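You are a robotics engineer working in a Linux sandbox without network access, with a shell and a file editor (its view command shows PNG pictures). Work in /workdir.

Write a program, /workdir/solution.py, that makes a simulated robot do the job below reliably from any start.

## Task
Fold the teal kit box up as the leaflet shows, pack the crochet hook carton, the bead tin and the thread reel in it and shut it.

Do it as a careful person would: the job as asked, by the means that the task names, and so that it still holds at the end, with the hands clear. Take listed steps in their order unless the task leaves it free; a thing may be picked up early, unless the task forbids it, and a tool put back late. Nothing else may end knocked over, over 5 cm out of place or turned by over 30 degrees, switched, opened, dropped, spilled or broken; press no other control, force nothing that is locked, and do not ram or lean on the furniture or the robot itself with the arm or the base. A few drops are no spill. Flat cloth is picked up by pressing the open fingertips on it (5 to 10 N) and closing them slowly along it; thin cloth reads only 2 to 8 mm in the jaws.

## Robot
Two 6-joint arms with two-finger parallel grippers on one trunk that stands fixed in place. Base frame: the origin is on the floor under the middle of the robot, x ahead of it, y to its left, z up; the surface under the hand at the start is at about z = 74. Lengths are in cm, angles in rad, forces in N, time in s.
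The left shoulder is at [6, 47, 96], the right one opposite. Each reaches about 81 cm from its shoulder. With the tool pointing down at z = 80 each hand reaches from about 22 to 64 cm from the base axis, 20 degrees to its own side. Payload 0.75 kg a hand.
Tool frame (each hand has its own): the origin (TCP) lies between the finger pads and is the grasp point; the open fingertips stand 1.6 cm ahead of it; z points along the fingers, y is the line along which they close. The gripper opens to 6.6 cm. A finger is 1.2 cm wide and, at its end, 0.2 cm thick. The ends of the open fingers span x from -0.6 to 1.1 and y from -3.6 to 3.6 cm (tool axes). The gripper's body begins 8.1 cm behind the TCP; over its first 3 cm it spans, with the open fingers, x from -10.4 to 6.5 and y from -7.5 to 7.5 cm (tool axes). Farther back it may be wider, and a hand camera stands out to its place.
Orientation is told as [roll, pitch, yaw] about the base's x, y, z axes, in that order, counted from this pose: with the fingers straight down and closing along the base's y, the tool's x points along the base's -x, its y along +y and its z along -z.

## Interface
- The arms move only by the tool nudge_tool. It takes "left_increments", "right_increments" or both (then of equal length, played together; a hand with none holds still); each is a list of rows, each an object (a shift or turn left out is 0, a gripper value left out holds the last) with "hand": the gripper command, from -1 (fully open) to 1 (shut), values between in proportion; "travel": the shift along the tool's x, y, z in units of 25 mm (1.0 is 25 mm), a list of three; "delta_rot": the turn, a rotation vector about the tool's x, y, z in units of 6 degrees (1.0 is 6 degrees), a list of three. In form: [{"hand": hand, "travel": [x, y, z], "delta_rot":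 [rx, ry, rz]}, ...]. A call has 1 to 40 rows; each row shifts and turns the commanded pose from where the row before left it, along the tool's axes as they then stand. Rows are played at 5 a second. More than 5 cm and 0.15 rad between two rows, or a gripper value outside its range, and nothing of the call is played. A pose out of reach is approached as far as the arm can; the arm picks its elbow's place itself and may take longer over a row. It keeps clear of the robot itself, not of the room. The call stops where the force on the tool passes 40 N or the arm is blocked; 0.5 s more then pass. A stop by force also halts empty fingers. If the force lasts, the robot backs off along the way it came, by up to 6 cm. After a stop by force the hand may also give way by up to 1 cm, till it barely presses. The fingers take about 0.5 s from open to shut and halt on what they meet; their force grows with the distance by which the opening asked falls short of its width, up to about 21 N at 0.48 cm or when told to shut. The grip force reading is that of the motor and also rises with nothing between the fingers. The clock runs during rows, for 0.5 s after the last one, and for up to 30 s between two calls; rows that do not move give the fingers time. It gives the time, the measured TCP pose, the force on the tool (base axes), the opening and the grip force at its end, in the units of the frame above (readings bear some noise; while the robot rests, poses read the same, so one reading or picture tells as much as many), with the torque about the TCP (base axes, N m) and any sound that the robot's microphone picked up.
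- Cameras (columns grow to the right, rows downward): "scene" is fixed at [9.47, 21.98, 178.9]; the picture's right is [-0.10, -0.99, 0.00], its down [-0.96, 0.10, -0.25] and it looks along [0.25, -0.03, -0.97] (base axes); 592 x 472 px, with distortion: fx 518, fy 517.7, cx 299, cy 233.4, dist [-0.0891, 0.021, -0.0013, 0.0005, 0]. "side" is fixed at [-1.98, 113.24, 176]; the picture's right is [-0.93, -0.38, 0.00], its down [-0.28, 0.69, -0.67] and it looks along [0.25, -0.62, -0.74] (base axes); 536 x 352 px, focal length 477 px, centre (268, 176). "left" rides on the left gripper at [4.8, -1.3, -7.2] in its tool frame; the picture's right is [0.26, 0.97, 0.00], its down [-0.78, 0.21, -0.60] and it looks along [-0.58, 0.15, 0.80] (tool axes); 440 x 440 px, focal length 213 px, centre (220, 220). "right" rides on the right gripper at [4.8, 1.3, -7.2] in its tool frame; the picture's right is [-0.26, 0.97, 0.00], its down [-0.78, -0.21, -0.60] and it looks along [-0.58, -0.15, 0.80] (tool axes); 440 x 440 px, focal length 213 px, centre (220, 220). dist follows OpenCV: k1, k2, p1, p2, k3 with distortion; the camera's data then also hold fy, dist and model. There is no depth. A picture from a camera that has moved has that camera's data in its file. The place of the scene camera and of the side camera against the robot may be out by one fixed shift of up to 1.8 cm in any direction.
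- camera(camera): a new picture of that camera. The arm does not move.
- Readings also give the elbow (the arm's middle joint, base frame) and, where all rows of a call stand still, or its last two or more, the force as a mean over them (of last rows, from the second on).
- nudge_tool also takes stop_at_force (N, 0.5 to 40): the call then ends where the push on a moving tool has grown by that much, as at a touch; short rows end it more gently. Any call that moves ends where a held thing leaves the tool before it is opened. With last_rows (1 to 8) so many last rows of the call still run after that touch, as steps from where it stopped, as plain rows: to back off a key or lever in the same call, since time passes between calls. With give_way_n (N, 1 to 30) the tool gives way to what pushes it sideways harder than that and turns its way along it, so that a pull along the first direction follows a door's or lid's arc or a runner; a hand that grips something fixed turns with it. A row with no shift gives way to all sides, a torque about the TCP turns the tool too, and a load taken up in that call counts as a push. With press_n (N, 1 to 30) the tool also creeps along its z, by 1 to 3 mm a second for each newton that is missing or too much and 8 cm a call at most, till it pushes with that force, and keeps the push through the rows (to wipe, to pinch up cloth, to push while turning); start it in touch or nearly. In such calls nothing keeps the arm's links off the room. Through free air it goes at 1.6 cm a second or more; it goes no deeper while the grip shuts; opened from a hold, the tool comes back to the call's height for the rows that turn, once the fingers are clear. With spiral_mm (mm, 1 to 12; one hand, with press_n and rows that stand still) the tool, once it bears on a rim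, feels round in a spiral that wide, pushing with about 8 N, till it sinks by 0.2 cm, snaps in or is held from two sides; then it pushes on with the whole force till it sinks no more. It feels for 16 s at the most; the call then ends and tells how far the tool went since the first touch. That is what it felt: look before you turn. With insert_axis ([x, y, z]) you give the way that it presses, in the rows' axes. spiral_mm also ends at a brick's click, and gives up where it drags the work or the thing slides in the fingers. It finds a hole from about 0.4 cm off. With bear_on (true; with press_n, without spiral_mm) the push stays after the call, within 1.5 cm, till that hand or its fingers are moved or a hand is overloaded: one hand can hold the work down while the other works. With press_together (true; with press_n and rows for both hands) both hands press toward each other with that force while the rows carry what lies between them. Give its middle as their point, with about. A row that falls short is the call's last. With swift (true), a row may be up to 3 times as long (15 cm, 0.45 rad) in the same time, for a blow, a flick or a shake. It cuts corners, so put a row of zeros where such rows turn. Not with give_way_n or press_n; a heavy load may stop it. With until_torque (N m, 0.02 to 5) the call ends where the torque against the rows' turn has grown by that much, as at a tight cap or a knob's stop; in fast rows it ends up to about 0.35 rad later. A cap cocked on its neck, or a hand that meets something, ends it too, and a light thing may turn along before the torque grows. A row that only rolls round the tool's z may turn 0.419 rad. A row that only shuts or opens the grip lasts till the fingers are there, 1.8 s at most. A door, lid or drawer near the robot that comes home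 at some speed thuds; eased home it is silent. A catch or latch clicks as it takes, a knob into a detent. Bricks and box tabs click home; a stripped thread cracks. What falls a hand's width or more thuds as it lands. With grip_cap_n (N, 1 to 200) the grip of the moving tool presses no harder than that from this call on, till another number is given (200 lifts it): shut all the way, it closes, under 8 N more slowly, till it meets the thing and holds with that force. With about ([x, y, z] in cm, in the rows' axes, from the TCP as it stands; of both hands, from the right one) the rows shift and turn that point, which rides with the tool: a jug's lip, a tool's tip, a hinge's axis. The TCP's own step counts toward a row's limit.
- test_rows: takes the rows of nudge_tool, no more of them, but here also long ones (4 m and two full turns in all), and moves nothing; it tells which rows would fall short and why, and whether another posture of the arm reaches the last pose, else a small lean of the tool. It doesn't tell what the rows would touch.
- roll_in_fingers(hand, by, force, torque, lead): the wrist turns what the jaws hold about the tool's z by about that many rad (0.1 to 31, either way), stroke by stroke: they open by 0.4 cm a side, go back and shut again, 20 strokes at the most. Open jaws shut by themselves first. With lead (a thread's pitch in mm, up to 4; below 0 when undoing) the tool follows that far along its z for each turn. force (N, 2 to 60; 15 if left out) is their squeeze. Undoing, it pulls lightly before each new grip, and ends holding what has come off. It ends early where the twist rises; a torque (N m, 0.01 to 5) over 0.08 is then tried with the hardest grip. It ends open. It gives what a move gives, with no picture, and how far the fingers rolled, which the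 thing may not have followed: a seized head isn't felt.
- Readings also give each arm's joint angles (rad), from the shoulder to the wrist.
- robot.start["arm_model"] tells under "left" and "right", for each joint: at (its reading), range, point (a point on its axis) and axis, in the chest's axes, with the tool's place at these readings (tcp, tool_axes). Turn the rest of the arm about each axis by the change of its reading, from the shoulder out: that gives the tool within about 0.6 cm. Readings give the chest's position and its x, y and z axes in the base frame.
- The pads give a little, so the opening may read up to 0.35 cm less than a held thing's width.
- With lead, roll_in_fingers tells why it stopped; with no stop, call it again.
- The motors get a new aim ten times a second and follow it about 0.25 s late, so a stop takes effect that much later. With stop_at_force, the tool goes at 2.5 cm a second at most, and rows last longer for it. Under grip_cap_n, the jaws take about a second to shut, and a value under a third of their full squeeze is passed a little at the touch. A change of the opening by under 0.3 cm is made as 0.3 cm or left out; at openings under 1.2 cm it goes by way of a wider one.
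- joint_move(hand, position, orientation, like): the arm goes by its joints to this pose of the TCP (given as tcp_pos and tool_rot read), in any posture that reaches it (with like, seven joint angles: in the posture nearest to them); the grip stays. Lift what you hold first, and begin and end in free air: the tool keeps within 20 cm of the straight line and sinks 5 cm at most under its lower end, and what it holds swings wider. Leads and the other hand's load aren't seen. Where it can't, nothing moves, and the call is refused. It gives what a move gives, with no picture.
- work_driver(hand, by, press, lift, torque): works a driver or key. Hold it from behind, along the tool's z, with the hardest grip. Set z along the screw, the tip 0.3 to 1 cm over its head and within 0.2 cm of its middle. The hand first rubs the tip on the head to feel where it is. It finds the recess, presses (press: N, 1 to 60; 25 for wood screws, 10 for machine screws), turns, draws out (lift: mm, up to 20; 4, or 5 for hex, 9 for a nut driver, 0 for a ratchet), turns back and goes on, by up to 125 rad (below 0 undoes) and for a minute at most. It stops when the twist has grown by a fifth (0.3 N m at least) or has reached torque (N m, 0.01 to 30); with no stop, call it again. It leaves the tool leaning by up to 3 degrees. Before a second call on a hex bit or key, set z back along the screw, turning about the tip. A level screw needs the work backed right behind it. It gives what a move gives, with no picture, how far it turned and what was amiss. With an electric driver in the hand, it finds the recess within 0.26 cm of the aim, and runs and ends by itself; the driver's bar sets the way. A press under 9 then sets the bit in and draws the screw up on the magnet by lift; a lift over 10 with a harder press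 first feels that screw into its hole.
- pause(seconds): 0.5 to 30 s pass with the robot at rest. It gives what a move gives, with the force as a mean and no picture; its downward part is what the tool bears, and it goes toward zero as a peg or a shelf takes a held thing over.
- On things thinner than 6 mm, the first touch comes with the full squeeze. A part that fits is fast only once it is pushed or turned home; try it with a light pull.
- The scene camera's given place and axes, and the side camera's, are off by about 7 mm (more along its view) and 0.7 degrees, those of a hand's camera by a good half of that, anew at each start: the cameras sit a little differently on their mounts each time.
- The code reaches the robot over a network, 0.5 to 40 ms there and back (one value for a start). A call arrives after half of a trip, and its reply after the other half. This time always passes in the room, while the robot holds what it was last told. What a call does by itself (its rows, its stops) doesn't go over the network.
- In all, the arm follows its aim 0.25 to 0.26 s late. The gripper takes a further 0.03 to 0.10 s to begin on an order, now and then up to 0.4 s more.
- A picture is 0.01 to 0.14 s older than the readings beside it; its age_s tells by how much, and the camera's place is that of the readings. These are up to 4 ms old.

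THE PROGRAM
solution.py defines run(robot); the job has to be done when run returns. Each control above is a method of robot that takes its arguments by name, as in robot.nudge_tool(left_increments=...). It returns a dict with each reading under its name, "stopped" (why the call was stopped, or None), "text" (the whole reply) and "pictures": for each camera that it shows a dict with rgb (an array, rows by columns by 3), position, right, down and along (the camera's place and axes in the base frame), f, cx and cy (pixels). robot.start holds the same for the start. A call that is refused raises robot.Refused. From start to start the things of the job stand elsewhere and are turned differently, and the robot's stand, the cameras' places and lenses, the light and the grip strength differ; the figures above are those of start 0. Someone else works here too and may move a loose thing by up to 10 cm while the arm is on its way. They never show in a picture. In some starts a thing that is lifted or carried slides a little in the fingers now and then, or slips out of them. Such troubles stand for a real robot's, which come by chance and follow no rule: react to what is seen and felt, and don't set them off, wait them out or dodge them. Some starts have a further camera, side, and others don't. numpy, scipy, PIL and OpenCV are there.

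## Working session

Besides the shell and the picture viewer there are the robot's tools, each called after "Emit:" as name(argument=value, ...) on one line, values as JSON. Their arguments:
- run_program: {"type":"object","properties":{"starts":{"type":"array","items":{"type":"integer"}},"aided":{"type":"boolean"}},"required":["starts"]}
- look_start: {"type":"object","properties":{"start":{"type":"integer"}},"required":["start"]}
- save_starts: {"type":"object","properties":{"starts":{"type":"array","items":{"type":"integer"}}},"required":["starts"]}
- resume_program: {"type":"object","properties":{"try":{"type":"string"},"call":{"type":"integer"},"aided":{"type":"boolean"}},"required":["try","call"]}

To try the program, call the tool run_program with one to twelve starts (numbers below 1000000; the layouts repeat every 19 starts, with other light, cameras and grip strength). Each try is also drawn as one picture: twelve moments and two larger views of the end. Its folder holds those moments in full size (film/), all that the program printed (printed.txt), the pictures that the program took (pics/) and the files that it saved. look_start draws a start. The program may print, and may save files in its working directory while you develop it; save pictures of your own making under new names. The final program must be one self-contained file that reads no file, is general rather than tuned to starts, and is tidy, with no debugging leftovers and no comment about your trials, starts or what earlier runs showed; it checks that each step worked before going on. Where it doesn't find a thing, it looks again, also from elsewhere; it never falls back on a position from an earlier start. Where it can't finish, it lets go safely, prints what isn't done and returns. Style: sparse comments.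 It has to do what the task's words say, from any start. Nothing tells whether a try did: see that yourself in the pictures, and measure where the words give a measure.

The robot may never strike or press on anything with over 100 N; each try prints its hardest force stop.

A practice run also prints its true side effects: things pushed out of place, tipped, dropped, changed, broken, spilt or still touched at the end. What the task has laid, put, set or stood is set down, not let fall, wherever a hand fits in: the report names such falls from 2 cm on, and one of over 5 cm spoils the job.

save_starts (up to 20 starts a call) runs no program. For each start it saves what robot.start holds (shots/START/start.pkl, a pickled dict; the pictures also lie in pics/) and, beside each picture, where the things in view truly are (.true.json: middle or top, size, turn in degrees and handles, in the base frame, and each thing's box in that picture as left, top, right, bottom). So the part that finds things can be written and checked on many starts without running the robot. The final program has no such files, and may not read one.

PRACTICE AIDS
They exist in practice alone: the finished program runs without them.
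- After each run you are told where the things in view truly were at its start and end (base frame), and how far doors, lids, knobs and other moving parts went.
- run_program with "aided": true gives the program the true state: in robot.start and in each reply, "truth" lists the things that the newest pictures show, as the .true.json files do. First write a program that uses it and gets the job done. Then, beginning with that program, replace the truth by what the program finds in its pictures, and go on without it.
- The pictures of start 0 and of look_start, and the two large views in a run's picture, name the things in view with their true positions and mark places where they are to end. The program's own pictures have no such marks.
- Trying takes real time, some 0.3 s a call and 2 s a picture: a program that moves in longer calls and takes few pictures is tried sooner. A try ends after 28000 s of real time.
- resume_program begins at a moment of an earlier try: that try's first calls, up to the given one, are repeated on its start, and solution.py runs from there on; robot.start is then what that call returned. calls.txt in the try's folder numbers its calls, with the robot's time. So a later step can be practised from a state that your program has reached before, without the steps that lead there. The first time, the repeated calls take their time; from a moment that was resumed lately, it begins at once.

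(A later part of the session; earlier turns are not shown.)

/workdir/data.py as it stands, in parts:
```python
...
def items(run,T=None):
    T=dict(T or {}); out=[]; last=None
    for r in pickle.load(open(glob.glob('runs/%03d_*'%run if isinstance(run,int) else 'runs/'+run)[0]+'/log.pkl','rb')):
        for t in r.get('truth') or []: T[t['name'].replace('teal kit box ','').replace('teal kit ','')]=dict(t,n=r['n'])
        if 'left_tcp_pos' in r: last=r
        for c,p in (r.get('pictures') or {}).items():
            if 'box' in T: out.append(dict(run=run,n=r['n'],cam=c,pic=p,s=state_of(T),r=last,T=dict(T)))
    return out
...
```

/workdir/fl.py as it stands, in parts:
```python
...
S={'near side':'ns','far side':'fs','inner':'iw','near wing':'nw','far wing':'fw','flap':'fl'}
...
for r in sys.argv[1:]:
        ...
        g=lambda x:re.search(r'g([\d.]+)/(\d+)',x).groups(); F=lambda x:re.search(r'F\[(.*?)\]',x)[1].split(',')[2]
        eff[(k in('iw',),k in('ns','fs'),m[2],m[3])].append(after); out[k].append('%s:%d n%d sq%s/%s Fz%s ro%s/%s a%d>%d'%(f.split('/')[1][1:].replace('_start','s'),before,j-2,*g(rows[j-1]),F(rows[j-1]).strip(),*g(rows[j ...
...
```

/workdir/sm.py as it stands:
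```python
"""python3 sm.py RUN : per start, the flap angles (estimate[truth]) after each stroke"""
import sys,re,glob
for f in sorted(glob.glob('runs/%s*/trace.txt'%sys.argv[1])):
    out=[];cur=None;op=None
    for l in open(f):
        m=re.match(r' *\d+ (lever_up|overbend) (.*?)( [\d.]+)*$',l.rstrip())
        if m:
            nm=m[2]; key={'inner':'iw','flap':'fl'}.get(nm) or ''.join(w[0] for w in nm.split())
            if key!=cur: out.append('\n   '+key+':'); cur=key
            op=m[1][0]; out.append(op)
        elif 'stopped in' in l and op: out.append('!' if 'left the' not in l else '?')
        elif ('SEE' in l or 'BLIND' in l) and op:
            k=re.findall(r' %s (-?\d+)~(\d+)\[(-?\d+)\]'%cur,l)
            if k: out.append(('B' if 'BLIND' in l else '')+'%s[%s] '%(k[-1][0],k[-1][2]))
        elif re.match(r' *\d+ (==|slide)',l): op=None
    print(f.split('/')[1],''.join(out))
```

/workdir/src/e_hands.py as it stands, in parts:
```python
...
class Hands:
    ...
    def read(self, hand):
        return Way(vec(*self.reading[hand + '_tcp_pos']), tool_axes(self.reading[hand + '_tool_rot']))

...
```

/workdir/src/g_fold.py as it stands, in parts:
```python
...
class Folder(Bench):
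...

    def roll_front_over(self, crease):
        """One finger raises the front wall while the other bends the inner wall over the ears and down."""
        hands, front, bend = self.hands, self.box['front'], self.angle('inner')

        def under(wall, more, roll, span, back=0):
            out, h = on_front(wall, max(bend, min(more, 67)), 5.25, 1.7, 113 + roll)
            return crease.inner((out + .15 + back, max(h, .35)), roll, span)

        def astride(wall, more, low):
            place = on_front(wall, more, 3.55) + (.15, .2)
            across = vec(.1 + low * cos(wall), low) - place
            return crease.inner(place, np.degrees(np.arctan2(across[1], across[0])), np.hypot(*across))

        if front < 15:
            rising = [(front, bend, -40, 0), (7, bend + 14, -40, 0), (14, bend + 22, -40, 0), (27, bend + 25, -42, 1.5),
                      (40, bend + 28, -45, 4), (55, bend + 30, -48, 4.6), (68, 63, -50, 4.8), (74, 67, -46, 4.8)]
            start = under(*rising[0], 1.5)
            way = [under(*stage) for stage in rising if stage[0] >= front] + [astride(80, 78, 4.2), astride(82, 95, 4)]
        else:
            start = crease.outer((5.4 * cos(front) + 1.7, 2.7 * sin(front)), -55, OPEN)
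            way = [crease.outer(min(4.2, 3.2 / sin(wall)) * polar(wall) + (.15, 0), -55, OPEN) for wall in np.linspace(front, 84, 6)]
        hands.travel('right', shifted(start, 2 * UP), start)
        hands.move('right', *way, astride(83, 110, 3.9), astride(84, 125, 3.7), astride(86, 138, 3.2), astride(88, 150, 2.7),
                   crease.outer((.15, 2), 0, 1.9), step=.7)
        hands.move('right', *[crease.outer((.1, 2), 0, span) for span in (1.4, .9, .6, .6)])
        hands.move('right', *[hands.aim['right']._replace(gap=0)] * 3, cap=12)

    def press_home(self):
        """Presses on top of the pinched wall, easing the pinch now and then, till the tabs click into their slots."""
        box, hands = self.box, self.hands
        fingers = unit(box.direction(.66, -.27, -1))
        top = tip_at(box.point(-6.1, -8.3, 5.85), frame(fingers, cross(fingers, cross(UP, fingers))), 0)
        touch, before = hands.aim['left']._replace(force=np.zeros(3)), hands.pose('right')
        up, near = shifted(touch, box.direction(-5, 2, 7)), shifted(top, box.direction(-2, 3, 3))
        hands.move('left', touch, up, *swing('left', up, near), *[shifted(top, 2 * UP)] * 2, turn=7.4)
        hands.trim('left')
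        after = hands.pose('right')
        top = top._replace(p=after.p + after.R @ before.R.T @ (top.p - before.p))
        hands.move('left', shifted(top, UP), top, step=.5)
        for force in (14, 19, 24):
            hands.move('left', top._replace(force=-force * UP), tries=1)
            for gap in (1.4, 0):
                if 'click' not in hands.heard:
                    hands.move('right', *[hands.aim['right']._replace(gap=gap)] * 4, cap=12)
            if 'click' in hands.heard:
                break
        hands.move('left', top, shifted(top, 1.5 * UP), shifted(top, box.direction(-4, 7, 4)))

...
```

```bash
cd /workdir && sed -i 's/lever_up (\.\*)/lever_up (.*?) (\\d+) (\\d+)$/' fl.py && python3 - <<'E'
import re
s=open('/workdir/fl.py').read()
s=s.replace("out[k].append(","eff[(k in('iw',),k in('ns','fs'),m[2],m[3])].append(after); out[k].append(").replace("out=collections.defaultdict(list)","out=collections.defaultdict(list); eff=collections.defaultdict(list)")
s=s[:s.index('for k,v in out.items()')]+'''for k,v in sorted(eff.items()): print('inner' if k[0] else 'side' if k[1] else 'wing/flap',k[2:],sum(x>3 for x in v),'/',len(v),sorted(x for x in v if x>3))
'''
open('/workdir/fl.py','w').write(s)
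E
python3 fl.py 053; sed -i 's/( \[\\d\.\]+)?\$/( [\\d.]+)*$/' sm.py; python3 sm.py 053 | cut -c1-260
```

```text
wing/flap ('17', '7') 4 / 7 [4, 18, 22, 22]
wing/flap ('20', '5') 4 / 8 [20, 20, 21, 23]
wing/flap ('23', '10') 4 / 9 [4, 21, 22, 23]
wing/flap ('23', '7') 3 / 6 [5, 21, 22]
wing/flap ('27', '12') 3 / 7 [4, 20, 21]
side ('17', '7') 6 / 11 [4, 7, 8, 8, 18, 19]
side ('20', '5') 0 / 2 []
side ('23', '10') 8 / 12 [14, 16, 17, 17, 18, 18, 18, 18]
side ('23', '7') 4 / 6 [6, 7, 12, 19]
side ('27', '12') 2 / 3 [6, 11]
inner ('17', '7') 0 / 3 []
inner ('20', '5') 0 / 3 []
inner ('23', '10') 2 / 4 [11, 13]
inner ('23', '7') 3 / 4 [10, 10, 12]
inner ('27', '12') 5 / 6 [10, 11, 11, 11, 13]
053_start0 
   fs:l15[14] l31[30] l?77[76] o?91[91] 
   ns:l19[18] l35[34] l77[77] o?87[88] 
   iw:l7[10] l14[17] l27[27] 
   fw:l-0[0] -0[0] l-0[1] l-0[1] l4[5] l27[27] l???81[81] o95[96] 
   nw:l14[20] l!35[36] l76[79] o89[91] o94[95] 
   fl:l-2[0] l14[22] 14[22] l!77[77] 
053_start1 
   fs:l-0[0] l-0[0] l5[6] l17[18] l33[34] l?79[78] o!88[88] 
   ns:l1[0] l!19[18] l34[33] l?75[76] o?87[87] 
   iw:l3[3] l11[12] l25[24] 
   fw:l1[1] l0[1] l23[23] l42[40] l83[83] o94[95] 
   nw:l-0[1] -0[1] l18[22] l!77[78] o95[96] 
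   fl:l!11[21] l!77[77] 
053_start10 
   ns:l1[0] l1[0] l12[12] l29[29] l75[74] o?86[86] o!92[93] 
   fs:l6[6] l20[22] l33[34] l?78[78] o?90[90] 
   iw:l8[11] l12[18] l23[29] 
   fw:l-5[1] l-6[1] l-4[1] l-7[2] l2[18] 10[18] l37[36] l82[81] o94[94] 
   nw:l2[4] 1[4] 5[4] l20[25] l75[80] 79[80] o92[93] 
   fl:l-2[4] l15[26] l81[81] 
053_start11 
   ns:l1[1] l18[19] l32[34] l!76[76] o86[87] o?93[94] 
   fs:l2[1] l12[11] l29[29] l?77[76] o?90[89] 
   iw:l-1[-0] l-1[-1] l1[2] l3[10] l11[17] l28[32] 
   fw:l-3[0] l-2[1] -0[1] l2[4] l21[25] 22[25] l?77[77] o94[93] 
   nw:l!!3[1] 3[1] l!0[1] -0[1] 1[1] l-2[1] 1[1] l16[22] l?!77[79] o92[94] 
   fl:l-3[1] l-1[2] l13[23] l?!80[79] 
053_start12 
   ns:l!!!!!16[18] l!!!29[30] l?!77[76] o?90[91] 
   fs:l7[7] l21[21] l34[33] l?76[76] o?92[91] 
   iw:l8[10] l12[17] l24[28] 
   fw:l17[22] 19[22] 24[22] l37[35] l??82[81] o94[93] 
   nw:l-8[1] -5[1] l!15[21] l?!!71[78] 78[78] o92[94] 
   fl:l!-4[1] l12[21] l!77[77] 
053_start4 
   ns:l19[18] l35[34] l?76[75] o?85[85] o89[89] 
   fs:l-2[0] l-1[1] l-3[0] l-2[0] l-1[1] l1[4] l18[20] l31[30] l?77[76] o?88[88] 
   iw:l9[11] l17[21] l32[33] 
053_start5 
   ns:l17[17] l!30[30] l74[74] o85[85] o?92[93] 
   fs:l4[2] l17[19] l30[30] l?76[76] o?91[91] 
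   iw:l3[11] l11[17] l74[73] 
053_start6 
   ns:l15[17] l!30[30] l73[72] o?88[89] 
   fs:l-1[0] l6[7] l21[22] l34[33] l75[73] o!77[76] o?91[91] 
   iw:l1[-1] l1[-1] l1[-0] l3[1] l11[13] l19[25] l33[36] 
053_start7 
   ns:l16[16] l30[31] l74[73] o?87[87] 
   fs:l6[8] l??22[24] l35[36] l?75[76] o?88[88] 
   iw:l12[11] l20[22] l33[33] 
053_start8 
   ns:l17[18] l33[33] l?77[76] o88[88] 
   fs:l8[8] l24[24] l34[34] l74[74] o80[79] o?88[88] 
   iw:l-0[-1] l-0[-0] l8[13] l16[22] l29[34] 
   fw:l-5[2] l16[20] 16[20] l37[36] l80[79] o93[93] 
   nw:l!17[20] l32[34] l78[78] o86[87] o89[90] o89[90] o92[93] 
   fl:l9[21] l28[37] l78[78] 
```

```bash
cd /workdir && for s in 0 2 3 6 9 14 1 11 4; do echo "#### $s"; awk '/== 6/,/== 7/' runs/052_start$s/trace.txt | grep -E "SEE|\. " | grep -v "\. travel" | sed -E 's/ (nbe|fbe|ns|fs|nfe|ffe)=-?[0-9]+//g; s/ box \[.*t[0-9]//; s/roll_front_over/rfo/; s/press_home/ph/' | cut -c1-130 | head -13; done
```

```text
#### 0
272   . hold_down  L7 (-2.15 5.76 0.35) g0.00/17 F[5, -11, 19]
274   SEE sr q0.02 0.00 0 (38.9 -1.7 1) d(0.49 -0.32 0.9) iw 24~3[22] 
276   . rfo  R26 (4.68 -7.84 6.05) g4.58/1 F[-10, -8, 6] fw=73 t=14 iw=59
277   . rfo  R9 (4.73 -7.07 4.77) g3.41/1 F[-11, -9, 6] fw=79 t=13 iw=101
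278   . rfo  R4 (4.72 -7.02 2.95) g1.68/2 F[-12, -9, 7] fw=90 t=20 iw=139
279   .   R4 (4.22 -7.60 2.60) g0.70/4 F[-2, -2, 0] fw=90 t=51 iw=126 >> stopped in row 4 (right hand): the held thing left the to
280   .   L5 (-2.42 5.94 0.37) g0.00/16 F[8, -14, 18] R5 (4.22 -7.59 2.61) g0.67/3 F[-10, -5, 4] fw=90 t=51 iw=126
281   .   R3 (4.23 -7.59 2.59) g0.54/12 F[-15, -10, 2] fw=90 t=54 iw=126
282   . ph  L40 (-7.54 -5.12 8.87) g0.00/16 F[0, -3, 5] fw=90 t=55 iw=125 bw=-1
283   . ph  L4 (-5.46 -7.69 7.02) g0.00/17 F[-4, 13, 3] fw=90 t=55 iw=125 bw=-1
284   . ph  L3 (-5.37 -8.32 6.05) g0.00/16 F[1, 0, 4] fw=90 t=55 iw=125 bw=-1
285   . ph  L3 (-5.43 -8.21 5.95) g0.00/16 F[3, -1, 15] fw=90 t=55 iw=124
286   . ph  L2 (-5.51 -8.11 5.92) g0.00/17 F[10, -17, 21] fw=90 t=58 iw=122
#### 2
281   . hold_down  L7 (-2.21 6.01 0.28) g0.00/23 F[11, -12, 19]
283   SEE sr q0.01 0.00 0 (38.8 -1.1 0) d(0.03 -0.05 0.4) iw 19~3[22] 
285   . rfo  R27 (4.48 -7.71 5.96) g4.58/1 F[-9, -7, 6] fw=75 t=16 iw=62
286   . rfo  R9 (4.53 -7.19 4.26) g3.40/1 F[-12, -10, 4] fw=82 t=14 iw=108
287   . rfo  R4 (4.54 -7.27 2.55) g1.98/1 F[-11, -10, 6] fw=90 t=18 iw=139
288   .   R4 (4.49 -7.80 2.35) g0.55/11 F[-3, -4, 1] fw=90 t=53 iw=126 >> stopped in row 4 (right hand): the held thing left the t
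289   .   L5 (-2.22 5.87 0.29) g0.00/23 F[2, -5, 19] R5 (4.32 -7.85 2.34) g0.55/10 F[-8, -4, 1] fw=90 t=54 iw=125
290   .   R3 (4.25 -7.87 2.34) g0.55/11 F[-4, 1, 4] fw=90 t=54 iw=125
291   . ph  L40 (-7.48 -5.12 8.89) g0.00/23 F[0, 0, 4] fw=90 t=55 iw=124 bw=-1
292   . ph  L4 (-5.41 -7.74 6.84) g0.00/23 F[-4, 16, 4] fw=90 t=55 iw=124 bw=-1
293   . ph  L3 (-5.49 -8.07 5.81) g0.00/23 F[-4, 15, 5] fw=90 t=55 iw=124 bw=-1
294   . ph  L3 (-5.60 -7.97 5.59) g0.00/23 F[2, 2, 12] fw=90 t=56 iw=124
295   . ph  L2 (-5.66 -7.88 5.55) g0.00/23 F[10, -20, 18] fw=90 t=58 iw=122
#### 3
296   . hold_down  L7 (-2.28 6.15 0.26) g0.00/26 F[3, -9, 19]
298   SEE sr q0.01 0.00 0 (39.0 -1.1 1) d(-0.02 -0.15 0.6) iw 18~3[19] nfe 93~2[87] nbe -18~2[-17] fbe -13~2[-13] 
300   . rfo  R27 (4.75 -7.64 5.97) g4.56/0 F[-10, -9, 6] fw=90 t=10 iw=38
301   . rfo  R9 (4.71 -7.22 4.29) g3.39/0 F[-10, -11, 4] fw=90 t=17 iw=106
302   . rfo  R4 (4.59 -7.17 2.76) g1.96/1 F[-11, -9, 6] fw=90 t=26 iw=130
303   .   R4 (4.56 -7.66 2.49) g0.56/9 F[4, 6, 1] fw=90 t=54 iw=125 >> stopped in row 4 (right hand): the held thing left the tool
304   .   L5 (-2.23 6.13 0.23) g0.00/26 F[2, -6, 21] R5 (4.54 -7.68 2.47) g0.56/10 F[14, 18, 7] fw=90 t=55 iw=124
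305   .   R3 (4.53 -7.70 2.47) g0.56/13 F[5, 10, 5] fw=90 t=55 iw=124
306   . ph  L40 (-7.66 -4.96 9.07) g0.00/26 F[0, -4, 4] fw=90 t=56 iw=124 bw=-2
307   . ph  L4 (-5.62 -7.77 7.15) g0.00/26 F[-4, 18, 4] fw=90 t=56 iw=124 bw=-2
308   . ph  L3 (-5.43 -7.90 5.71) g0.00/26 F[-6, 17, 5] fw=90 t=56 iw=124 bw=-2
309   . ph  L3 (-5.50 -7.88 5.63) g0.00/26 F[4, -2, 14] fw=90 t=56 iw=124
310   . ph  L2 (-5.59 -7.70 5.56) g0.00/25 F[8, -7, 20] fw=90 t=60 iw=120
#### 6
541   . hold_down  L7 (-2.06 6.04 0.26) g0.00/26 F[11, -13, 21]
543   SEE sr q0.03 0.00 0 (38.6 -1.4 0) d(0.17 -0.18 0.2) iw 22~3[28] nfe 94~2[87] 
545   . rfo  R26 (4.64 -7.96 6.02) g4.59/0 F[-8, -7, 4] fw=70 t=14 iw=70
546   . rfo  R9 (4.69 -7.25 4.66) g3.39/0 F[-10, -10, 7] fw=80 t=13 iw=107
547   . rfo  R4 (4.64 -7.26 2.80) g1.95/1 F[-10, -9, 6] fw=91 t=17 iw=141
548   .   R4 (4.57 -7.74 2.57) g0.54/13 F[-6, -6, 0] fw=90 t=53 iw=126 >> stopped in row 4 (right hand): the held thing left the t
549   .   L5 (-2.15 6.16 0.26) g0.00/26 F[2, -8, 18] R5 (4.42 -7.73 2.57) g0.54/14 F[-12, -9, 2] fw=90 t=54 iw=126
550   .   R3 (4.40 -7.72 2.56) g0.54/13 F[-11, -8, 2] fw=90 t=54 iw=126
551   . ph  L40 (-7.45 -4.95 8.80) g0.00/26 F[0, 0, 4] fw=90 t=55 iw=125 bw=-1
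552   . ph  L4 (-5.34 -7.81 6.95) g0.00/26 F[-4, 15, 4] fw=90 t=55 iw=125 bw=-1
553   . ph  L3 (-5.33 -8.03 6.01) g0.00/25 F[-3, 8, 4] fw=90 t=55 iw=125 bw=-1
554   . ph  L3 (-5.45 -7.82 5.57) g0.00/25 F[4, 1, 14] fw=90 t=55 iw=125
555   . ph  L2 (-5.57 -7.64 5.54) g0.00/26 F[8, -6, 21] fw=90 t=56 iw=123
#### 9
298   . hold_down  L7 (-2.05 5.87 0.32) g0.00/20 F[3, -9, 19] fw=1
300   SEE sr q0.02 0.00 0 (39.3 -1.4 1) d(0.03 -0.07 0.4) iw 22~3[24] 
302   . rfo  R26 (4.71 -7.83 6.06) g4.60/1 F[-11, -8, 6] fw=74 t=17 iw=59
303   . rfo  R9 (4.70 -7.27 4.53) g3.45/0 F[-11, -10, 5] fw=82 t=15 iw=101
304   . rfo  R4 (4.67 -7.39 2.65) g1.93/1 F[-11, -10, 4] fw=90 t=18 iw=139
305   .   R4 (4.58 -7.96 2.33) g0.57/7 F[-5, -4, -1] fw=90 t=54 iw=126 >> stopped in row 4 (right hand): the held thing left the t
306   .   L5 (-2.17 5.91 0.31) g0.00/20 F[6, -12, 19] R5 (4.48 -7.94 2.32) g0.57/7 F[7, 10, 4] fw=90 t=54 iw=125
307   .   R3 (4.44 -7.94 2.32) g0.55/12 F[-6, -4, 1] fw=90 t=54 iw=125
308   . ph  L40 (-7.45 -5.13 8.93) g0.00/20 F[1, -3, 4] fw=90 t=55 iw=125 bw=-1
309   . ph  L4 (-5.37 -7.77 6.87) g0.00/20 F[-5, 16, 4] fw=90 t=55 iw=125 bw=-1
310   . ph  L3 (-5.42 -7.98 5.88) g0.00/20 F[-6, 17, 5] fw=90 t=55 iw=125 bw=-1
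311   . ph  L3 (-5.47 -7.91 5.80) g0.00/20 F[6, -7, 13] fw=90 t=55 iw=124
312   . ph  L2 (-5.59 -7.75 5.73) g0.00/20 F[6, -1, 19] fw=90 t=60 iw=120
#### 14
395   . hold_down  L7 (-2.17 5.72 0.38) g0.00/21 F[-2, -4, 24]
397   SEE sr q0.03 0.00 2 (39.0 -1.6 1) d(0.05 -0.03 -0.2) iw 26~2[26] nfe 90~2[87] 
399   . rfo  R26 (4.78 -7.83 6.01) g4.58/1 F[-10, -8, 6] fw=79 t=15 iw=59
400   . rfo  R9 (4.86 -7.34 4.23) g3.40/1 F[-12, -11, 4] fw=86 t=15 iw=107
401   . rfo  R4 (4.82 -7.74 2.30) g1.86/1 F[-10, -10, 4] fw=90 t=36 iw=128
402   .   R4 (4.83 -8.05 2.13) g0.57/8 F[5, 4, 1] fw=90 t=54 iw=125 >> stopped in row 4 (right hand): the held thing left the tool
403   .   L5 (-2.16 6.01 0.37) g0.00/21 F[8, -14, 19] R5 (4.60 -7.96 2.15) g0.57/8 F[17, 20, -8] fw=90 t=54 iw=125
404   .   R3 (4.55 -7.95 2.15) g0.55/12 F[16, 19, -3] fw=90 t=54 iw=125
405   . ph  L40 (-7.34 -5.06 9.00) g0.00/21 F[0, -2, 4] fw=90 t=55 iw=125
406   . ph  L4 (-5.45 -7.91 7.00) g0.00/21 F[-3, 6, 3] fw=90 t=55 iw=125
407   . ph  L3 (-5.41 -8.21 6.21) g0.00/21 F[-2, 4, 5] fw=90 t=55 iw=125
408   . ph  L3 (-5.58 -7.98 6.01) g0.00/21 F[6, -9, 14] fw=90 t=55 iw=124
409   . ph  L2 (-5.67 -7.85 5.95) g0.00/21 F[6, -6, 22] fw=90 t=68 iw=112
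#### 1
343   . hold_down  L7 (-2.20 5.90 0.33) g0.00/17 F[8, -12, 18]
345   SEE sr q0.02 0.00 0 (38.6 -1.2 2) d(0.21 -0.13 0.7) iw 22~3[23] nfe 93~2[87] 
347   . rfo  R26 (4.48 -7.53 5.99) g4.58/1 F[-10, -7, 6] fw=76 t=18 iw=60
348   . rfo  R9 (4.46 -7.14 4.32) g3.34/0 F[-12, -11, 4] fw=83 t=16 iw=107
349   . rfo  R4 (4.49 -7.20 2.48) g2.06/1 F[-12, -10, 4] fw=90 t=18 iw=139
350   .   R4 (4.40 -7.69 2.20) g0.61/4 F[14, 19, -5] fw=90 t=52 iw=127
351   .   R3 (4.37 -7.73 2.19) g0.55/12 F[13, 18, 0] fw=90 t=54 iw=126
352   . ph  L40 (-7.17 -4.97 9.02) g0.00/17 F[0, 4, 4] fw=90 t=54 iw=125
353   . ph  L4 (-5.16 -7.82 7.04) g0.00/17 F[-6, 15, 3] fw=90 t=54 iw=125
354   . ph  L3 (-5.32 -7.93 5.85) g0.00/17 F[-3, 12, 4] fw=90 t=54 iw=125
355   . ph  L3 (-5.47 -7.80 5.61) g0.00/17 F[5, -3, 14] fw=90 t=55 iw=125
356   . ph  L2 (-5.67 -7.59 5.48) g0.00/16 F[6, -4, 21] fw=90 t=58 iw=122 bw=-1
357   . ph  L2 (-6.44 -7.08 3.98) g0.00/17 F[10, -18, 21] fw=90 t=57 iw=122
#### 11
323   . hold_down  L7 (-2.14 5.73 0.39) g0.00/16 F[8, -12, 20]
325   SEE sr q0.02 0.00 0 (38.9 -1.5 -0) d(0.10 -0.14 0.9) iw 21~3[27] nfe 93~2[86] 
327   . rfo  R26 (4.56 -7.83 5.99) g4.58/0 F[-10, -8, 6] fw=73 t=14 iw=66
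328   . rfo  R9 (4.59 -7.25 4.42) g3.43/1 F[-12, -11, 5] fw=82 t=13 iw=107
329   . rfo  R4 (4.63 -7.30 2.53) g2.02/1 F[-10, -10, 4] fw=90 t=18 iw=138
330   .   R4 (4.49 -7.83 2.24) g0.62/5 F[16, 20, -6] fw=90 t=51 iw=127
331   .   R3 (4.46 -7.85 2.23) g0.55/11 F[10, 15, -8] fw=90 t=53 iw=126
332   . ph  L40 (-7.26 -5.04 8.86) g0.00/17 F[0, -4, 4] fw=90 t=54 iw=125
333   . ph  L4 (-5.35 -7.70 6.85) g0.00/17 F[-5, 16, 4] fw=90 t=54 iw=125
334   . ph  L3 (-5.30 -8.16 5.87) g0.00/17 F[-4, 15, 4] fw=90 t=54 iw=125
335   . ph  L3 (-5.45 -8.07 5.75) g0.00/17 F[4, -4, 13] fw=90 t=55 iw=125
336   . ph  L2 (-5.56 -7.99 5.71) g0.00/17 F[5, 4, 16] fw=90 t=55 iw=124 >> left hand out of reach, approached as far as the arm c
337   . ph  L8 (-5.58 -7.99 5.71) g0.00/16 F[5, 3, 16] fw=90 t=56 iw=124 >> left hand out of reach, approached as far as the arm c
#### 4
356   . hold_down  L7 (-2.24 5.86 0.25) g0.00/23 F[8, -13, 20]
358   SEE sr q0.01 0.00 1 (38.7 -1.1 1) d(-0.05 -0.17 0.1) iw 20~3[18] 
360   . rfo  R27 (4.70 -7.85 6.05) g4.56/0 F[-10, -7, 5] fw=89 t=9 iw=35
361   . rfo  R9 (4.79 -7.35 4.80) g3.44/0 F[-13, -11, 5] fw=91 t=13 iw=93
362   . rfo  R4 (4.83 -7.02 4.50) g2.11/6 F[-18, -17, 21] fw=90 t=15 iw=107
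363   .   R4 (4.87 -7.29 4.37) g1.59/20 F[6, 12, 12] fw=90 t=15 iw=118
364   .   R3 (4.89 -7.38 4.30) g1.40/10 F[-3, 3, 6] fw=90 t=18 iw=122
365   . ph  L40 (-7.06 -5.09 8.98) g0.00/23 F[1, -3, 4] fw=90 t=28 iw=129 bw=-1
366   . ph  L4 (-4.94 -7.89 6.75) g0.00/23 F[-6, 16, 4] fw=90 t=29 iw=129 bw=-1
367   . ph  L3 (-5.18 -8.17 6.32) g0.00/23 F[1, -2, 4] fw=90 t=30 iw=129 bw=-1
368   . ph  L3 (-5.49 -7.74 5.80) g0.00/22 F[7, -8, 14] fw=90 t=39 iw=128
369   . ph  L2 (-5.61 -7.52 5.71) g0.00/23 F[8, -5, 20] fw=90 t=53 iw=125
370   . ph  L2 (-6.50 -6.87 4.19) g0.00/23 F[7, -4, 23] fw=90 t=72 iw=108 bw=1
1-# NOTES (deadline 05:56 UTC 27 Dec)
2:- Robot = ALOHA2 (ViperX) arms. Box = mailer blank; leaflet order: 2 sides up,3 front ears in,4 front wall up,5 top,6 inner wall locked (tabs in slots),7 back ears in,8 back wall+lid up,9 wings in,10 flap in,11 shut (wings+flap inside).
3-- shots/N = saved starts 0..18. montage.py OUT COLS SCALE files..
4-- xlib.py = experiment lib (Bot.go = friction-compensated move, ik/fk), ./mk.sh eN.py builds solution.py; pm.py RUN|- COLS SCALE [slice] -> v/m.png; rect.py/top.py rectify. run output is long: print little.
5-- Blank (u right-side dir = +x, v toward lid): base u+-8.6 v+-8.45; sides to u=14, v+-8.22; ears to v=+-14.1 (u 8.75..14, chamfer); front wall to v=-13.86, top to -14.35, inner to -19.6 (u+-8.2, tabs u=+-3..6.6); back wall to 13.85; lid to 30.1 (u+-8.25); wings to u=13 (rounded rear); flap to 34.75 (u 7.8->6.6). thickness .15. table z=74, front edge x 18..31, leaflet foot >=2cm behind blank.
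6-- Arm: wrist within 59cm of shoulder (6,+-47,96), tool 20cm; q2<1.22; avoid straight wrist; tool roll limit 3.05. Out-of-reach row ends call & resets cmd. Stiffness ~8-15N/cm in z. ~2mm random aim error per call, ~1cm play at tip when dragging.
7-- Finger can't slide under a flat flap. WORKS: pinch lift (inner tip pressed on base .9cm deep, outer tip at edge, gap 5.7->5.4, roll about inner tip). Spring-back ~23deg. Pressing a tip hard at steep tilt once made blank stick to finger.
8-- SPRING-BACK: rest ~ 0.55*(max-14deg) (48->18, 61->26, 116->56, 126->64). Need near-flat folds to stay near 90. Pinch lift from flat is marginal (two-tip window +-1deg, cap<=4N); robust once set>=5deg.
--
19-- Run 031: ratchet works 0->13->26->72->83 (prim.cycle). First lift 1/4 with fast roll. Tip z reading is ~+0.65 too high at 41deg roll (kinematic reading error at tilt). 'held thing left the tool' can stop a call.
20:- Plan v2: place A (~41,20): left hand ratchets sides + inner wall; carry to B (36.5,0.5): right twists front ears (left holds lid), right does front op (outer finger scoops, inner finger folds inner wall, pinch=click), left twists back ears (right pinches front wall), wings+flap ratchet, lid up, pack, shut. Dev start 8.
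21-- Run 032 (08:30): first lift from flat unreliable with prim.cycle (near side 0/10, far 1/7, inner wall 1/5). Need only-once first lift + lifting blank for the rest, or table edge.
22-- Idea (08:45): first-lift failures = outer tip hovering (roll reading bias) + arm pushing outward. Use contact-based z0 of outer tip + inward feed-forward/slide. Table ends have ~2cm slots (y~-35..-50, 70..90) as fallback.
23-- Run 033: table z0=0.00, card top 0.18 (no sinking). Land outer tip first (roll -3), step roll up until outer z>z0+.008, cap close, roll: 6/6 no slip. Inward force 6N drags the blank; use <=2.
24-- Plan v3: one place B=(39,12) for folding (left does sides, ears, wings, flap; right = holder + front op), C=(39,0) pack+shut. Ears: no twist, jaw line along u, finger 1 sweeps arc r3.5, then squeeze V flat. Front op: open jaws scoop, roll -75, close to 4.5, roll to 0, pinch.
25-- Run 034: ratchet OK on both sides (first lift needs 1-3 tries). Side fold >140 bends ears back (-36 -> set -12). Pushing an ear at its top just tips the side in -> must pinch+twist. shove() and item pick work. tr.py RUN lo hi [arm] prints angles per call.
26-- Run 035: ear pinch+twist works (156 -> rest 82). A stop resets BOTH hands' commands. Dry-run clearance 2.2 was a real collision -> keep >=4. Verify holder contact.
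--
--
41-- Run 049: pressing tips slides the blank but cannot turn it -> move by pinching a standing side. Real time ~1.7x sim time, starts run in parallel. Dev: ./mk.py last=K | resume=RUN first=K ; runs/*/trace.txt ; python3 rl.py RUN COLS n.. -> v/m.png overlays (n = picture call numbers in trace).
42:- Run 050 (first full aided, 4 starts, 29 min): all failed. Causes: (1) sequential single-view fits confuse side angle with pose -> batch fit scene+hands; (2) after a stop my command belief is ~1cm off for good -> trim() after travel; (3) far ear blocked by front wall edge when pinch pushes down -> lift; ears bent back to -36 exceed wrist roll; (4) raised() drew hand into robot body. Scene camera place varies per start (always roughly overhead), arm looks grey in it.
43-- Run 051 (6 starts aided net): start 16 FULL SUCCESS; others stuck at far ear (rest 52).
44-- 12:20 central differences + platform/lid-print masks (reg.py 051 = regression over recorded looks; sm.py RUN = strokes summary; rl.py RUN COLS [t] n..). Platform hides x<19.3.
45:- Run 052 (10 starts aided, 47 min): 4 full successes (2,3,9,14). Fails: front lock (left tip slid off top after box jumped .6; press cmd 'meets robot's body'; inner wall jam on ear corner when inner=18), tuck (flap bent back by leaving right hand, tip landed on wall), wing 86 landed on side wall, no parking spot (5). Leaflet front at x=54.9 in layout 0 (touched by far wing landing). fl.py RUN = first-lift statistics.
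```

```bash
cd /workdir && ls runs/052_start2 && grep -n -A42 "def press_home\|def fold_front(" runs/052_start2/solution.py 2>/dev/null | head -90; ls old
```

```text
calls.txt
film
film.png
log.pkl
looks.pkl
marks.pkl
pics
printed.txt
solution.py
trace.txt
1431:    def press_home(self):
1432-        """Presses the top of the front wall down till the tabs click into their slots."""
1433-        box, hands = self.box, self.hands
1434-        fingers = unit(box.direction(.84, -.27, -1))
1435-        top = tip_at(box.point(-5.5, -8.1, 5.85), frame(fingers, cross(fingers, box.direction(0, 1))), 0)
1436-        touch = hands.aim['left']._replace(force=np.zeros(3))
1437-        up, near = shifted(touch, box.direction(-5, 2, 7)), shifted(top, box.direction(-2, 3, 3))
1438-        hands.move('left', touch, up, *swing('left', up, near), shifted(top, 2 * UP), *[shifted(top, 1.3 * UP)] * 2, turn=7.4)
1439-        hands.trim('left')
1440-        hands.move('left', top, step=.5)
1441-        for force in (10, 16, 22, 27):
1442-            if 'click' in hands.heard or not hands.move('left', top._replace(force=-force * UP), tries=1):
1443-                break
1444-        hands.move('left', top, shifted(top, 1.5 * UP), shifted(top, box.direction(-5, 7, 3)))
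1445-
1446:    def fold_front(self):
1447-        box, hands = self.box, self.hands
1448-        self.slide_box(PACKING_PLACE, 1.5)
1449-        self.watch()
1450-        self.hold_down(-2, 6, 30, 180, -38)
1451-        box.loosen('inner', 3)
1452-        self.check(('right',), 0, -12)
1453-        crease, hands.heard = Crease('right', box.point(4.5, -8.45), box.direction(0, -1)), ''
1454-        if box['front'] < 70:
1455-            self.roll_front_over(crease)
1456-        else:
1457-            hands.travel('right', crease.outer((2, 7.5), 0, OPEN))
1458-            hands.move('right', crease.outer((2, 2.3), 0, OPEN), crease.outer((.15, 2), 0, 1.9), step=.7)
1459-        hands.move('right', *[crease.outer((.1, 2), 0, span) for span in (1.4, .9, .6, .6)])
1460-        hands.move('right', *[hands.aim['right']._replace(gap=0)] * 3, cap=12)
1461-        self.press_home()
1462-        pinch = hands.aim['right']._replace(gap=3)
1463-        hands.move('right', pinch, pinch, pinch, shifted(pinch, 7 * UP), cap=200)
1464-        hands.stow('left')
1465-        self.watch()
1466-        walls = [END[end] + part for end in END for part in (' side', ' front ear')]
1467-        locked = {'front': (90, 1), 'top': (93, 1), 'inner': (87, 1), **{name: (90, 1) for name in walls}}
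1468-        sprung = {'front': (45, 25), 'top': (15, 10), 'inner': (65, 25), **{name: (box[name], 8) for name in walls}}
1469-        self.check(('right',), 0, -5, 'front', guesses=[locked] if 'click' in hands.heard else [locked, sprung])
1470-        if 'click' not in hands.heard:
1471-            raise Setback('the inner wall has not locked')
1472-
1473-    def from_outside(self):
1474-        return frame(self.box.direction(0, sin(58), -cos(58)), self.box.direction(-1, 0))
1475-
1476-    def bear_on_front(self):
1477-        """Leans on the top of the front wall with the flanks of the right fingers."""
1478-        box, R = self.box, self.from_outside()
1479-        touch = Way(box.point(0, -8.2, 5.55) - R @ vec(1.35, 0, .2), R, 4)
1480-        self.hands.travel('right', shifted(touch, box.direction(0, -.7, 2)))
1481-        self.hands.move('right', shifted(touch, box.direction(0, -.7)), touch._replace(force=box.direction(0, 5, -14)), step=.5)
1482-
1483-    def leave_front(self):
1484-        touch = self.hands.aim['right']._replace(force=np.zeros(3))
1485-        self.hands.move('right', touch, shifted(touch, .8 * UP), shifted(touch, self.box.direction(0, -4.5, 1.5)))
1486-
1487-    def sweep_ear(self, end):
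1488-        """Pushes a back ear round with the shut fingers."""
e1.py
e10.py
e11.py
e12.py
e13.py
e14.py
e15.py
e16.py
e17.py
e18.py
e19.py
e2.py
e20.py
e20b.py
e21.py
e22.py
e23.py
e24.py
e25.py
e26.py
e27.py
e28.py
e29.py
e3.py
e30.py
e31.py
e32.py
e4.py
e5.py
e6.py
e7.py
e8.py
e9.py
fitk.py
fr.py
fr2.py
leaf.py
plot.py
prim_old.py
prim_old2.py
prim_old3.py
s1.py
t2.py
tab.py
```

```bash
cd /workdir && for s in 0 2 3 6 9 14 ; do echo "#### $s"; awk '/== 6/,/== 7/' runs/052_start$s/trace.txt | grep -E "\. press_home" | sed -E 's/ (nbe|fbe|ns|fs|nfe|ffe)=-?[0-9]+//g; s/ box \[.*t[0-9]//; s/roll_front_over/rfo/; s/press_home/ph/' | cut -c1-130 | tail -n +5 | head -5; done; sed -n 1,110p src/b_model.py
```

```text
#### 0
286   . ph  L2 (-5.51 -8.11 5.92) g0.00/17 F[10, -17, 21] fw=90 t=58 iw=122
287   . ph  L2 (-5.54 -8.07 5.88) g0.00/16 F[12, -22, 22] fw=90 t=62 iw=118 >> left hand out of reach, approached as far as the ar
288   . ph  L8 (-5.55 -8.03 5.87) g0.00/17 F[11, -22, 21] fw=90 t=64 iw=116 >> left hand out of reach, approached as far as the ar
289   . ph  L8 (-5.55 -8.02 5.86) g0.00/16 F[10, -19, 22] fw=90 t=66 iw=114 >> left hand out of reach, approached as far as the ar
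290   . ph  L8 (-5.57 -8.00 5.84) g0.00/16 F[11, -19, 22] fw=90 t=68 iw=112 >> left hand out of reach, approached as far as the ar
#### 2
295   . ph  L2 (-5.66 -7.88 5.55) g0.00/23 F[10, -20, 18] fw=90 t=58 iw=122
296   . ph  L2 (-5.85 -7.69 5.32) g0.00/23 F[14, -25, 23] fw=90 t=88 iw=93 >> heard: click, click
297   . ph  L12 (-10.52 -1.57 9.02) g0.00/23 F[3, -15, -6] fw=90 t=88 iw=93
#### 3
310   . ph  L2 (-5.59 -7.70 5.56) g0.00/25 F[8, -7, 20] fw=90 t=60 iw=120
311   . ph  L2 (-5.71 -7.57 5.45) g0.00/26 F[9, -7, 27] fw=90 t=77 iw=103
312   . ph  L2 (-5.80 -7.53 5.37) g0.00/26 F[-1, 4, 1] fw=90 t=89 iw=92 >> heard: click, click stopped in row 2 (left hand): the f
313   . ph  L9 (-10.45 -1.03 9.18) g0.00/26 F[4, -15, -6] fw=90 t=89 iw=92
#### 6
555   . ph  L2 (-5.57 -7.64 5.54) g0.00/26 F[8, -6, 21] fw=90 t=56 iw=123
556   . ph  L2 (-5.63 -7.53 5.42) g0.00/25 F[10, -8, 25] fw=90 t=74 iw=106 >> left hand out of reach, approached as far as the arm
557   . ph  L8 (-5.65 -7.50 5.37) g0.00/26 F[10, -6, 24] fw=90 t=80 iw=100 >> left hand out of reach, approached as far as the arm
558   . ph  L8 (-5.67 -7.48 5.34) g0.00/26 F[10, -5, 24] fw=90 t=82 iw=98 >> left hand out of reach, approached as far as the arm 
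559   . ph  L8 (-5.68 -7.47 5.32) g0.00/26 F[9, -5, 24] fw=90 t=85 iw=96 >> left hand out of reach, approached as far as the arm c
#### 9
312   . ph  L2 (-5.59 -7.75 5.73) g0.00/20 F[6, -1, 19] fw=90 t=60 iw=120
313   . ph  L2 (-5.75 -7.59 5.49) g0.00/19 F[11, -13, 26] fw=90 t=89 iw=91 >> heard: click, click
314   . ph  L12 (-10.59 -1.33 9.11) g0.00/19 F[2, -8, -6] fw=90 t=90 iw=91
#### 14
409   . ph  L2 (-5.67 -7.85 5.95) g0.00/21 F[6, -6, 22] fw=90 t=68 iw=112
410   . ph  L2 (-5.79 -7.67 5.78) g0.00/22 F[10, -15, 27] fw=90 t=84 iw=96
411   . ph  L2 (-5.86 -7.62 5.73) g0.00/21 F[10, -11, 33] fw=90 t=90 iw=91 >> heard: click, click
412   . ph  L13 (-10.40 -1.26 8.83) g0.00/21 F[3, -15, -7] fw=90 t=90 iw=90 nw=1
# ---------------------------------------------------------------- the blank and how it looks

CARD = .15
Panel = namedtuple('Panel', 'parent hinge outward outline')


def blank():
    def panel(parent, hinge, outward, outline):
        return Panel(parent, vec(*hinge, 0), vec(*outward, 0), np.array(outline, float))

    def strip(parent, start, half):
        return panel(parent, (0, start), (0, np.sign(start)), half + [(-u, v) for u, v in half[::-1]])

    panels = {'base': strip(None, 0, [(8.6, -8.45), (8.6, 8.45)]),
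              'front': strip('base', -8.45, [(8.6, -13.86), (8.6, -8.45)]),
              'top': strip('front', -13.86, [(8.6, -14.35), (8.6, -13.86)]),
              'inner': strip('top', -14.35, [(8.2, -19.6), (8.2, -14.35)]),
              'back': strip('base', 8.45, [(8.6, 8.45), (8.6, 13.85)]),
              'lid': strip('back', 13.85, [(8.25, 13.85), (8.25, 30.1)]),
              'flap': strip('lid', 30.1, [(7.8, 30.1), (7.8, 33), (6.6, 34.75)])}
    side = [(8.6, -8.22), (14, -8.22), (14, 8.22), (8.6, 8.22)]
    ear = [(8.75, 8.22), (14, 8.22), (14, 12.9), (12.8, 14.1), (8.75, 14.1)]
    wing = [(8.25, 14.3), (9.55, 14.75), (10.95, 15.85), (12.05, 17.55), (12.95, 19.75), (12.95, 28.15), (8.25, 29.7)]
    for s, name in ((-1, 'near'), (1, 'far')):
        panels[name + ' side'] = panel('base', (8.6 * s, 0), (s, 0), np.array(side) * (s, 1))
        panels[name + ' wing'] = panel('lid', (8.25 * s, 0), (s, 0), np.array(wing) * (s, 1))
        for t, end in ((-1, ' front ear'), (1, ' back ear')):
            panels[name + end] = panel(name + ' side', (0, 8.22 * t), (0, t), np.array(ear) * (s, t))
    return panels


PANELS = blank()
FOLDS = [name for name in PANELS if name != 'base']


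def cut_edges(name):
    """The free edges of a panel in short pieces: start, end and outward normal."""
    outline = PANELS[name].outline
    neighbours = [np.float32(p.outline) for n, p in PANELS.items() if n == PANELS[name].parent or p.parent == name]
    pieces = []
    for p, q in zip(outline, np.roll(outline, -1, 0)):
        normal = unit([q[1] - p[1], p[0] - q[0]])
        normal *= np.sign(normal @ (p - outline.mean(0)))
        ends = np.linspace(p, q, int(np.linalg.norm(q - p) / 1.5) + 2)
        for a, b in zip(ends, ends[1:]):
            beyond = tuple(map(float, (a + b) / 2 + .03 * normal))
            if all(cv2.pointPolygonTest(other, beyond, False) <= 0 for other in neighbours):
                pieces.append([a, b, normal])
    return np.array(pieces).reshape(-1, 3, 2)


OUTLINES = np.array([np.pad(p.outline, ((0, 7 - len(p.outline)), (0, 0)), 'edge') for p in PANELS.values()])
CUTS = np.concatenate([cut_edges(name) for name in PANELS])
CUT_PANELS = np.concatenate([[n] * len(cut_edges(name)) for n, name in enumerate(PANELS)]).astype(int)


@lru_cache(4)
def folded(angles):
    """The panels' corners and normals and the cut edges in the box's axes, for a tuple of the folds' angles."""
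    frames = {'base': (np.eye(3), vec(0, 0, .09))}
    for name, angle in zip(FOLDS, angles):
        panel = PANELS[name]
        R, t = frames[panel.parent]
        S = about(cross(panel.outward, UP), angle)
        frames[name] = R @ S, t + R @ (panel.hinge - S @ panel.hinge)
    R, t = map(np.array, zip(*frames.values()))
    axes = R.transpose(0, 2, 1)
    cuts = CUTS @ axes[CUT_PANELS, :2]
    return OUTLINES @ axes[:, :2] + t[:, None], axes[:, 2], cuts[:, :2] + t[CUT_PANELS, None], cuts[:, 2]


def in_front(polygon, near=1.5):
    if polygon[:, 2].min() >= near:
        return polygon
    kept = []
    for p, q in zip(polygon, np.roll(polygon, -1, 0)):
        if p[2] >= near:
            kept.append(p)
        if (p[2] >= near) != (q[2] >= near):
            kept.append(p + (q - p) * (near - p[2]) / (q[2] - p[2]))
    return np.array(kept)


def disc(size):
    return cv2.getStructuringElement(cv2.MORPH_ELLIPSE, (size, size))


def shrunk(image, k):
    return cv2.resize(image, None, fx=1 / k, fy=1 / k, interpolation=cv2.INTER_AREA)


class Picture:
    """An undistorted picture, with where it is teal and where the robot does not hide the view."""

    def __init__(self, camera, data, joints=None):
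        self.camera, self.joints, self.levels = camera, joints, {}
        self.K = np.array([[data['f'], 0, data['cx'] - .5], [0, data.get('fy', data['f']), data['cy'] - .5], [0, 0, 1]])
        self.rgb = data['rgb'] if data.get('dist') is None else cv2.undistort(data['rgb'], self.K, vec(*data['dist']))
        self.place = vec(*data['position'])
        self.axes = np.array([data['right'], data['down'], data['along']], float)
        r, g, b = cv2.split(np.float32(self.rgb))
        self.teal = np.clip(((np.minimum(g, 1.15 * b) - r) / (g + r + 12) - .06) / .22, 0, 1)
        level = np.median(g[self.teal > .9]) if (self.teal > .9).sum() > 500 else 150
        dark = cv2.GaussianBlur(np.float32(self.rgb.max(2)), (0, 0), .8) < .42 * level
        dark &= cv2.GaussianBlur(self.teal, (0, 0), 1) < .6
        self.known = 1 - np.float32(cv2.dilate(cv2.morphologyEx(np.uint8(dark), cv2.MORPH_OPEN, disc(7)), disc(7)))

    def pixels(self, points):
        """Projects points given in the camera's axes."""
        return points[..., :2] / points[..., 2:] * np.diag(self.K)[:2] + self.K[:2, 2]
```

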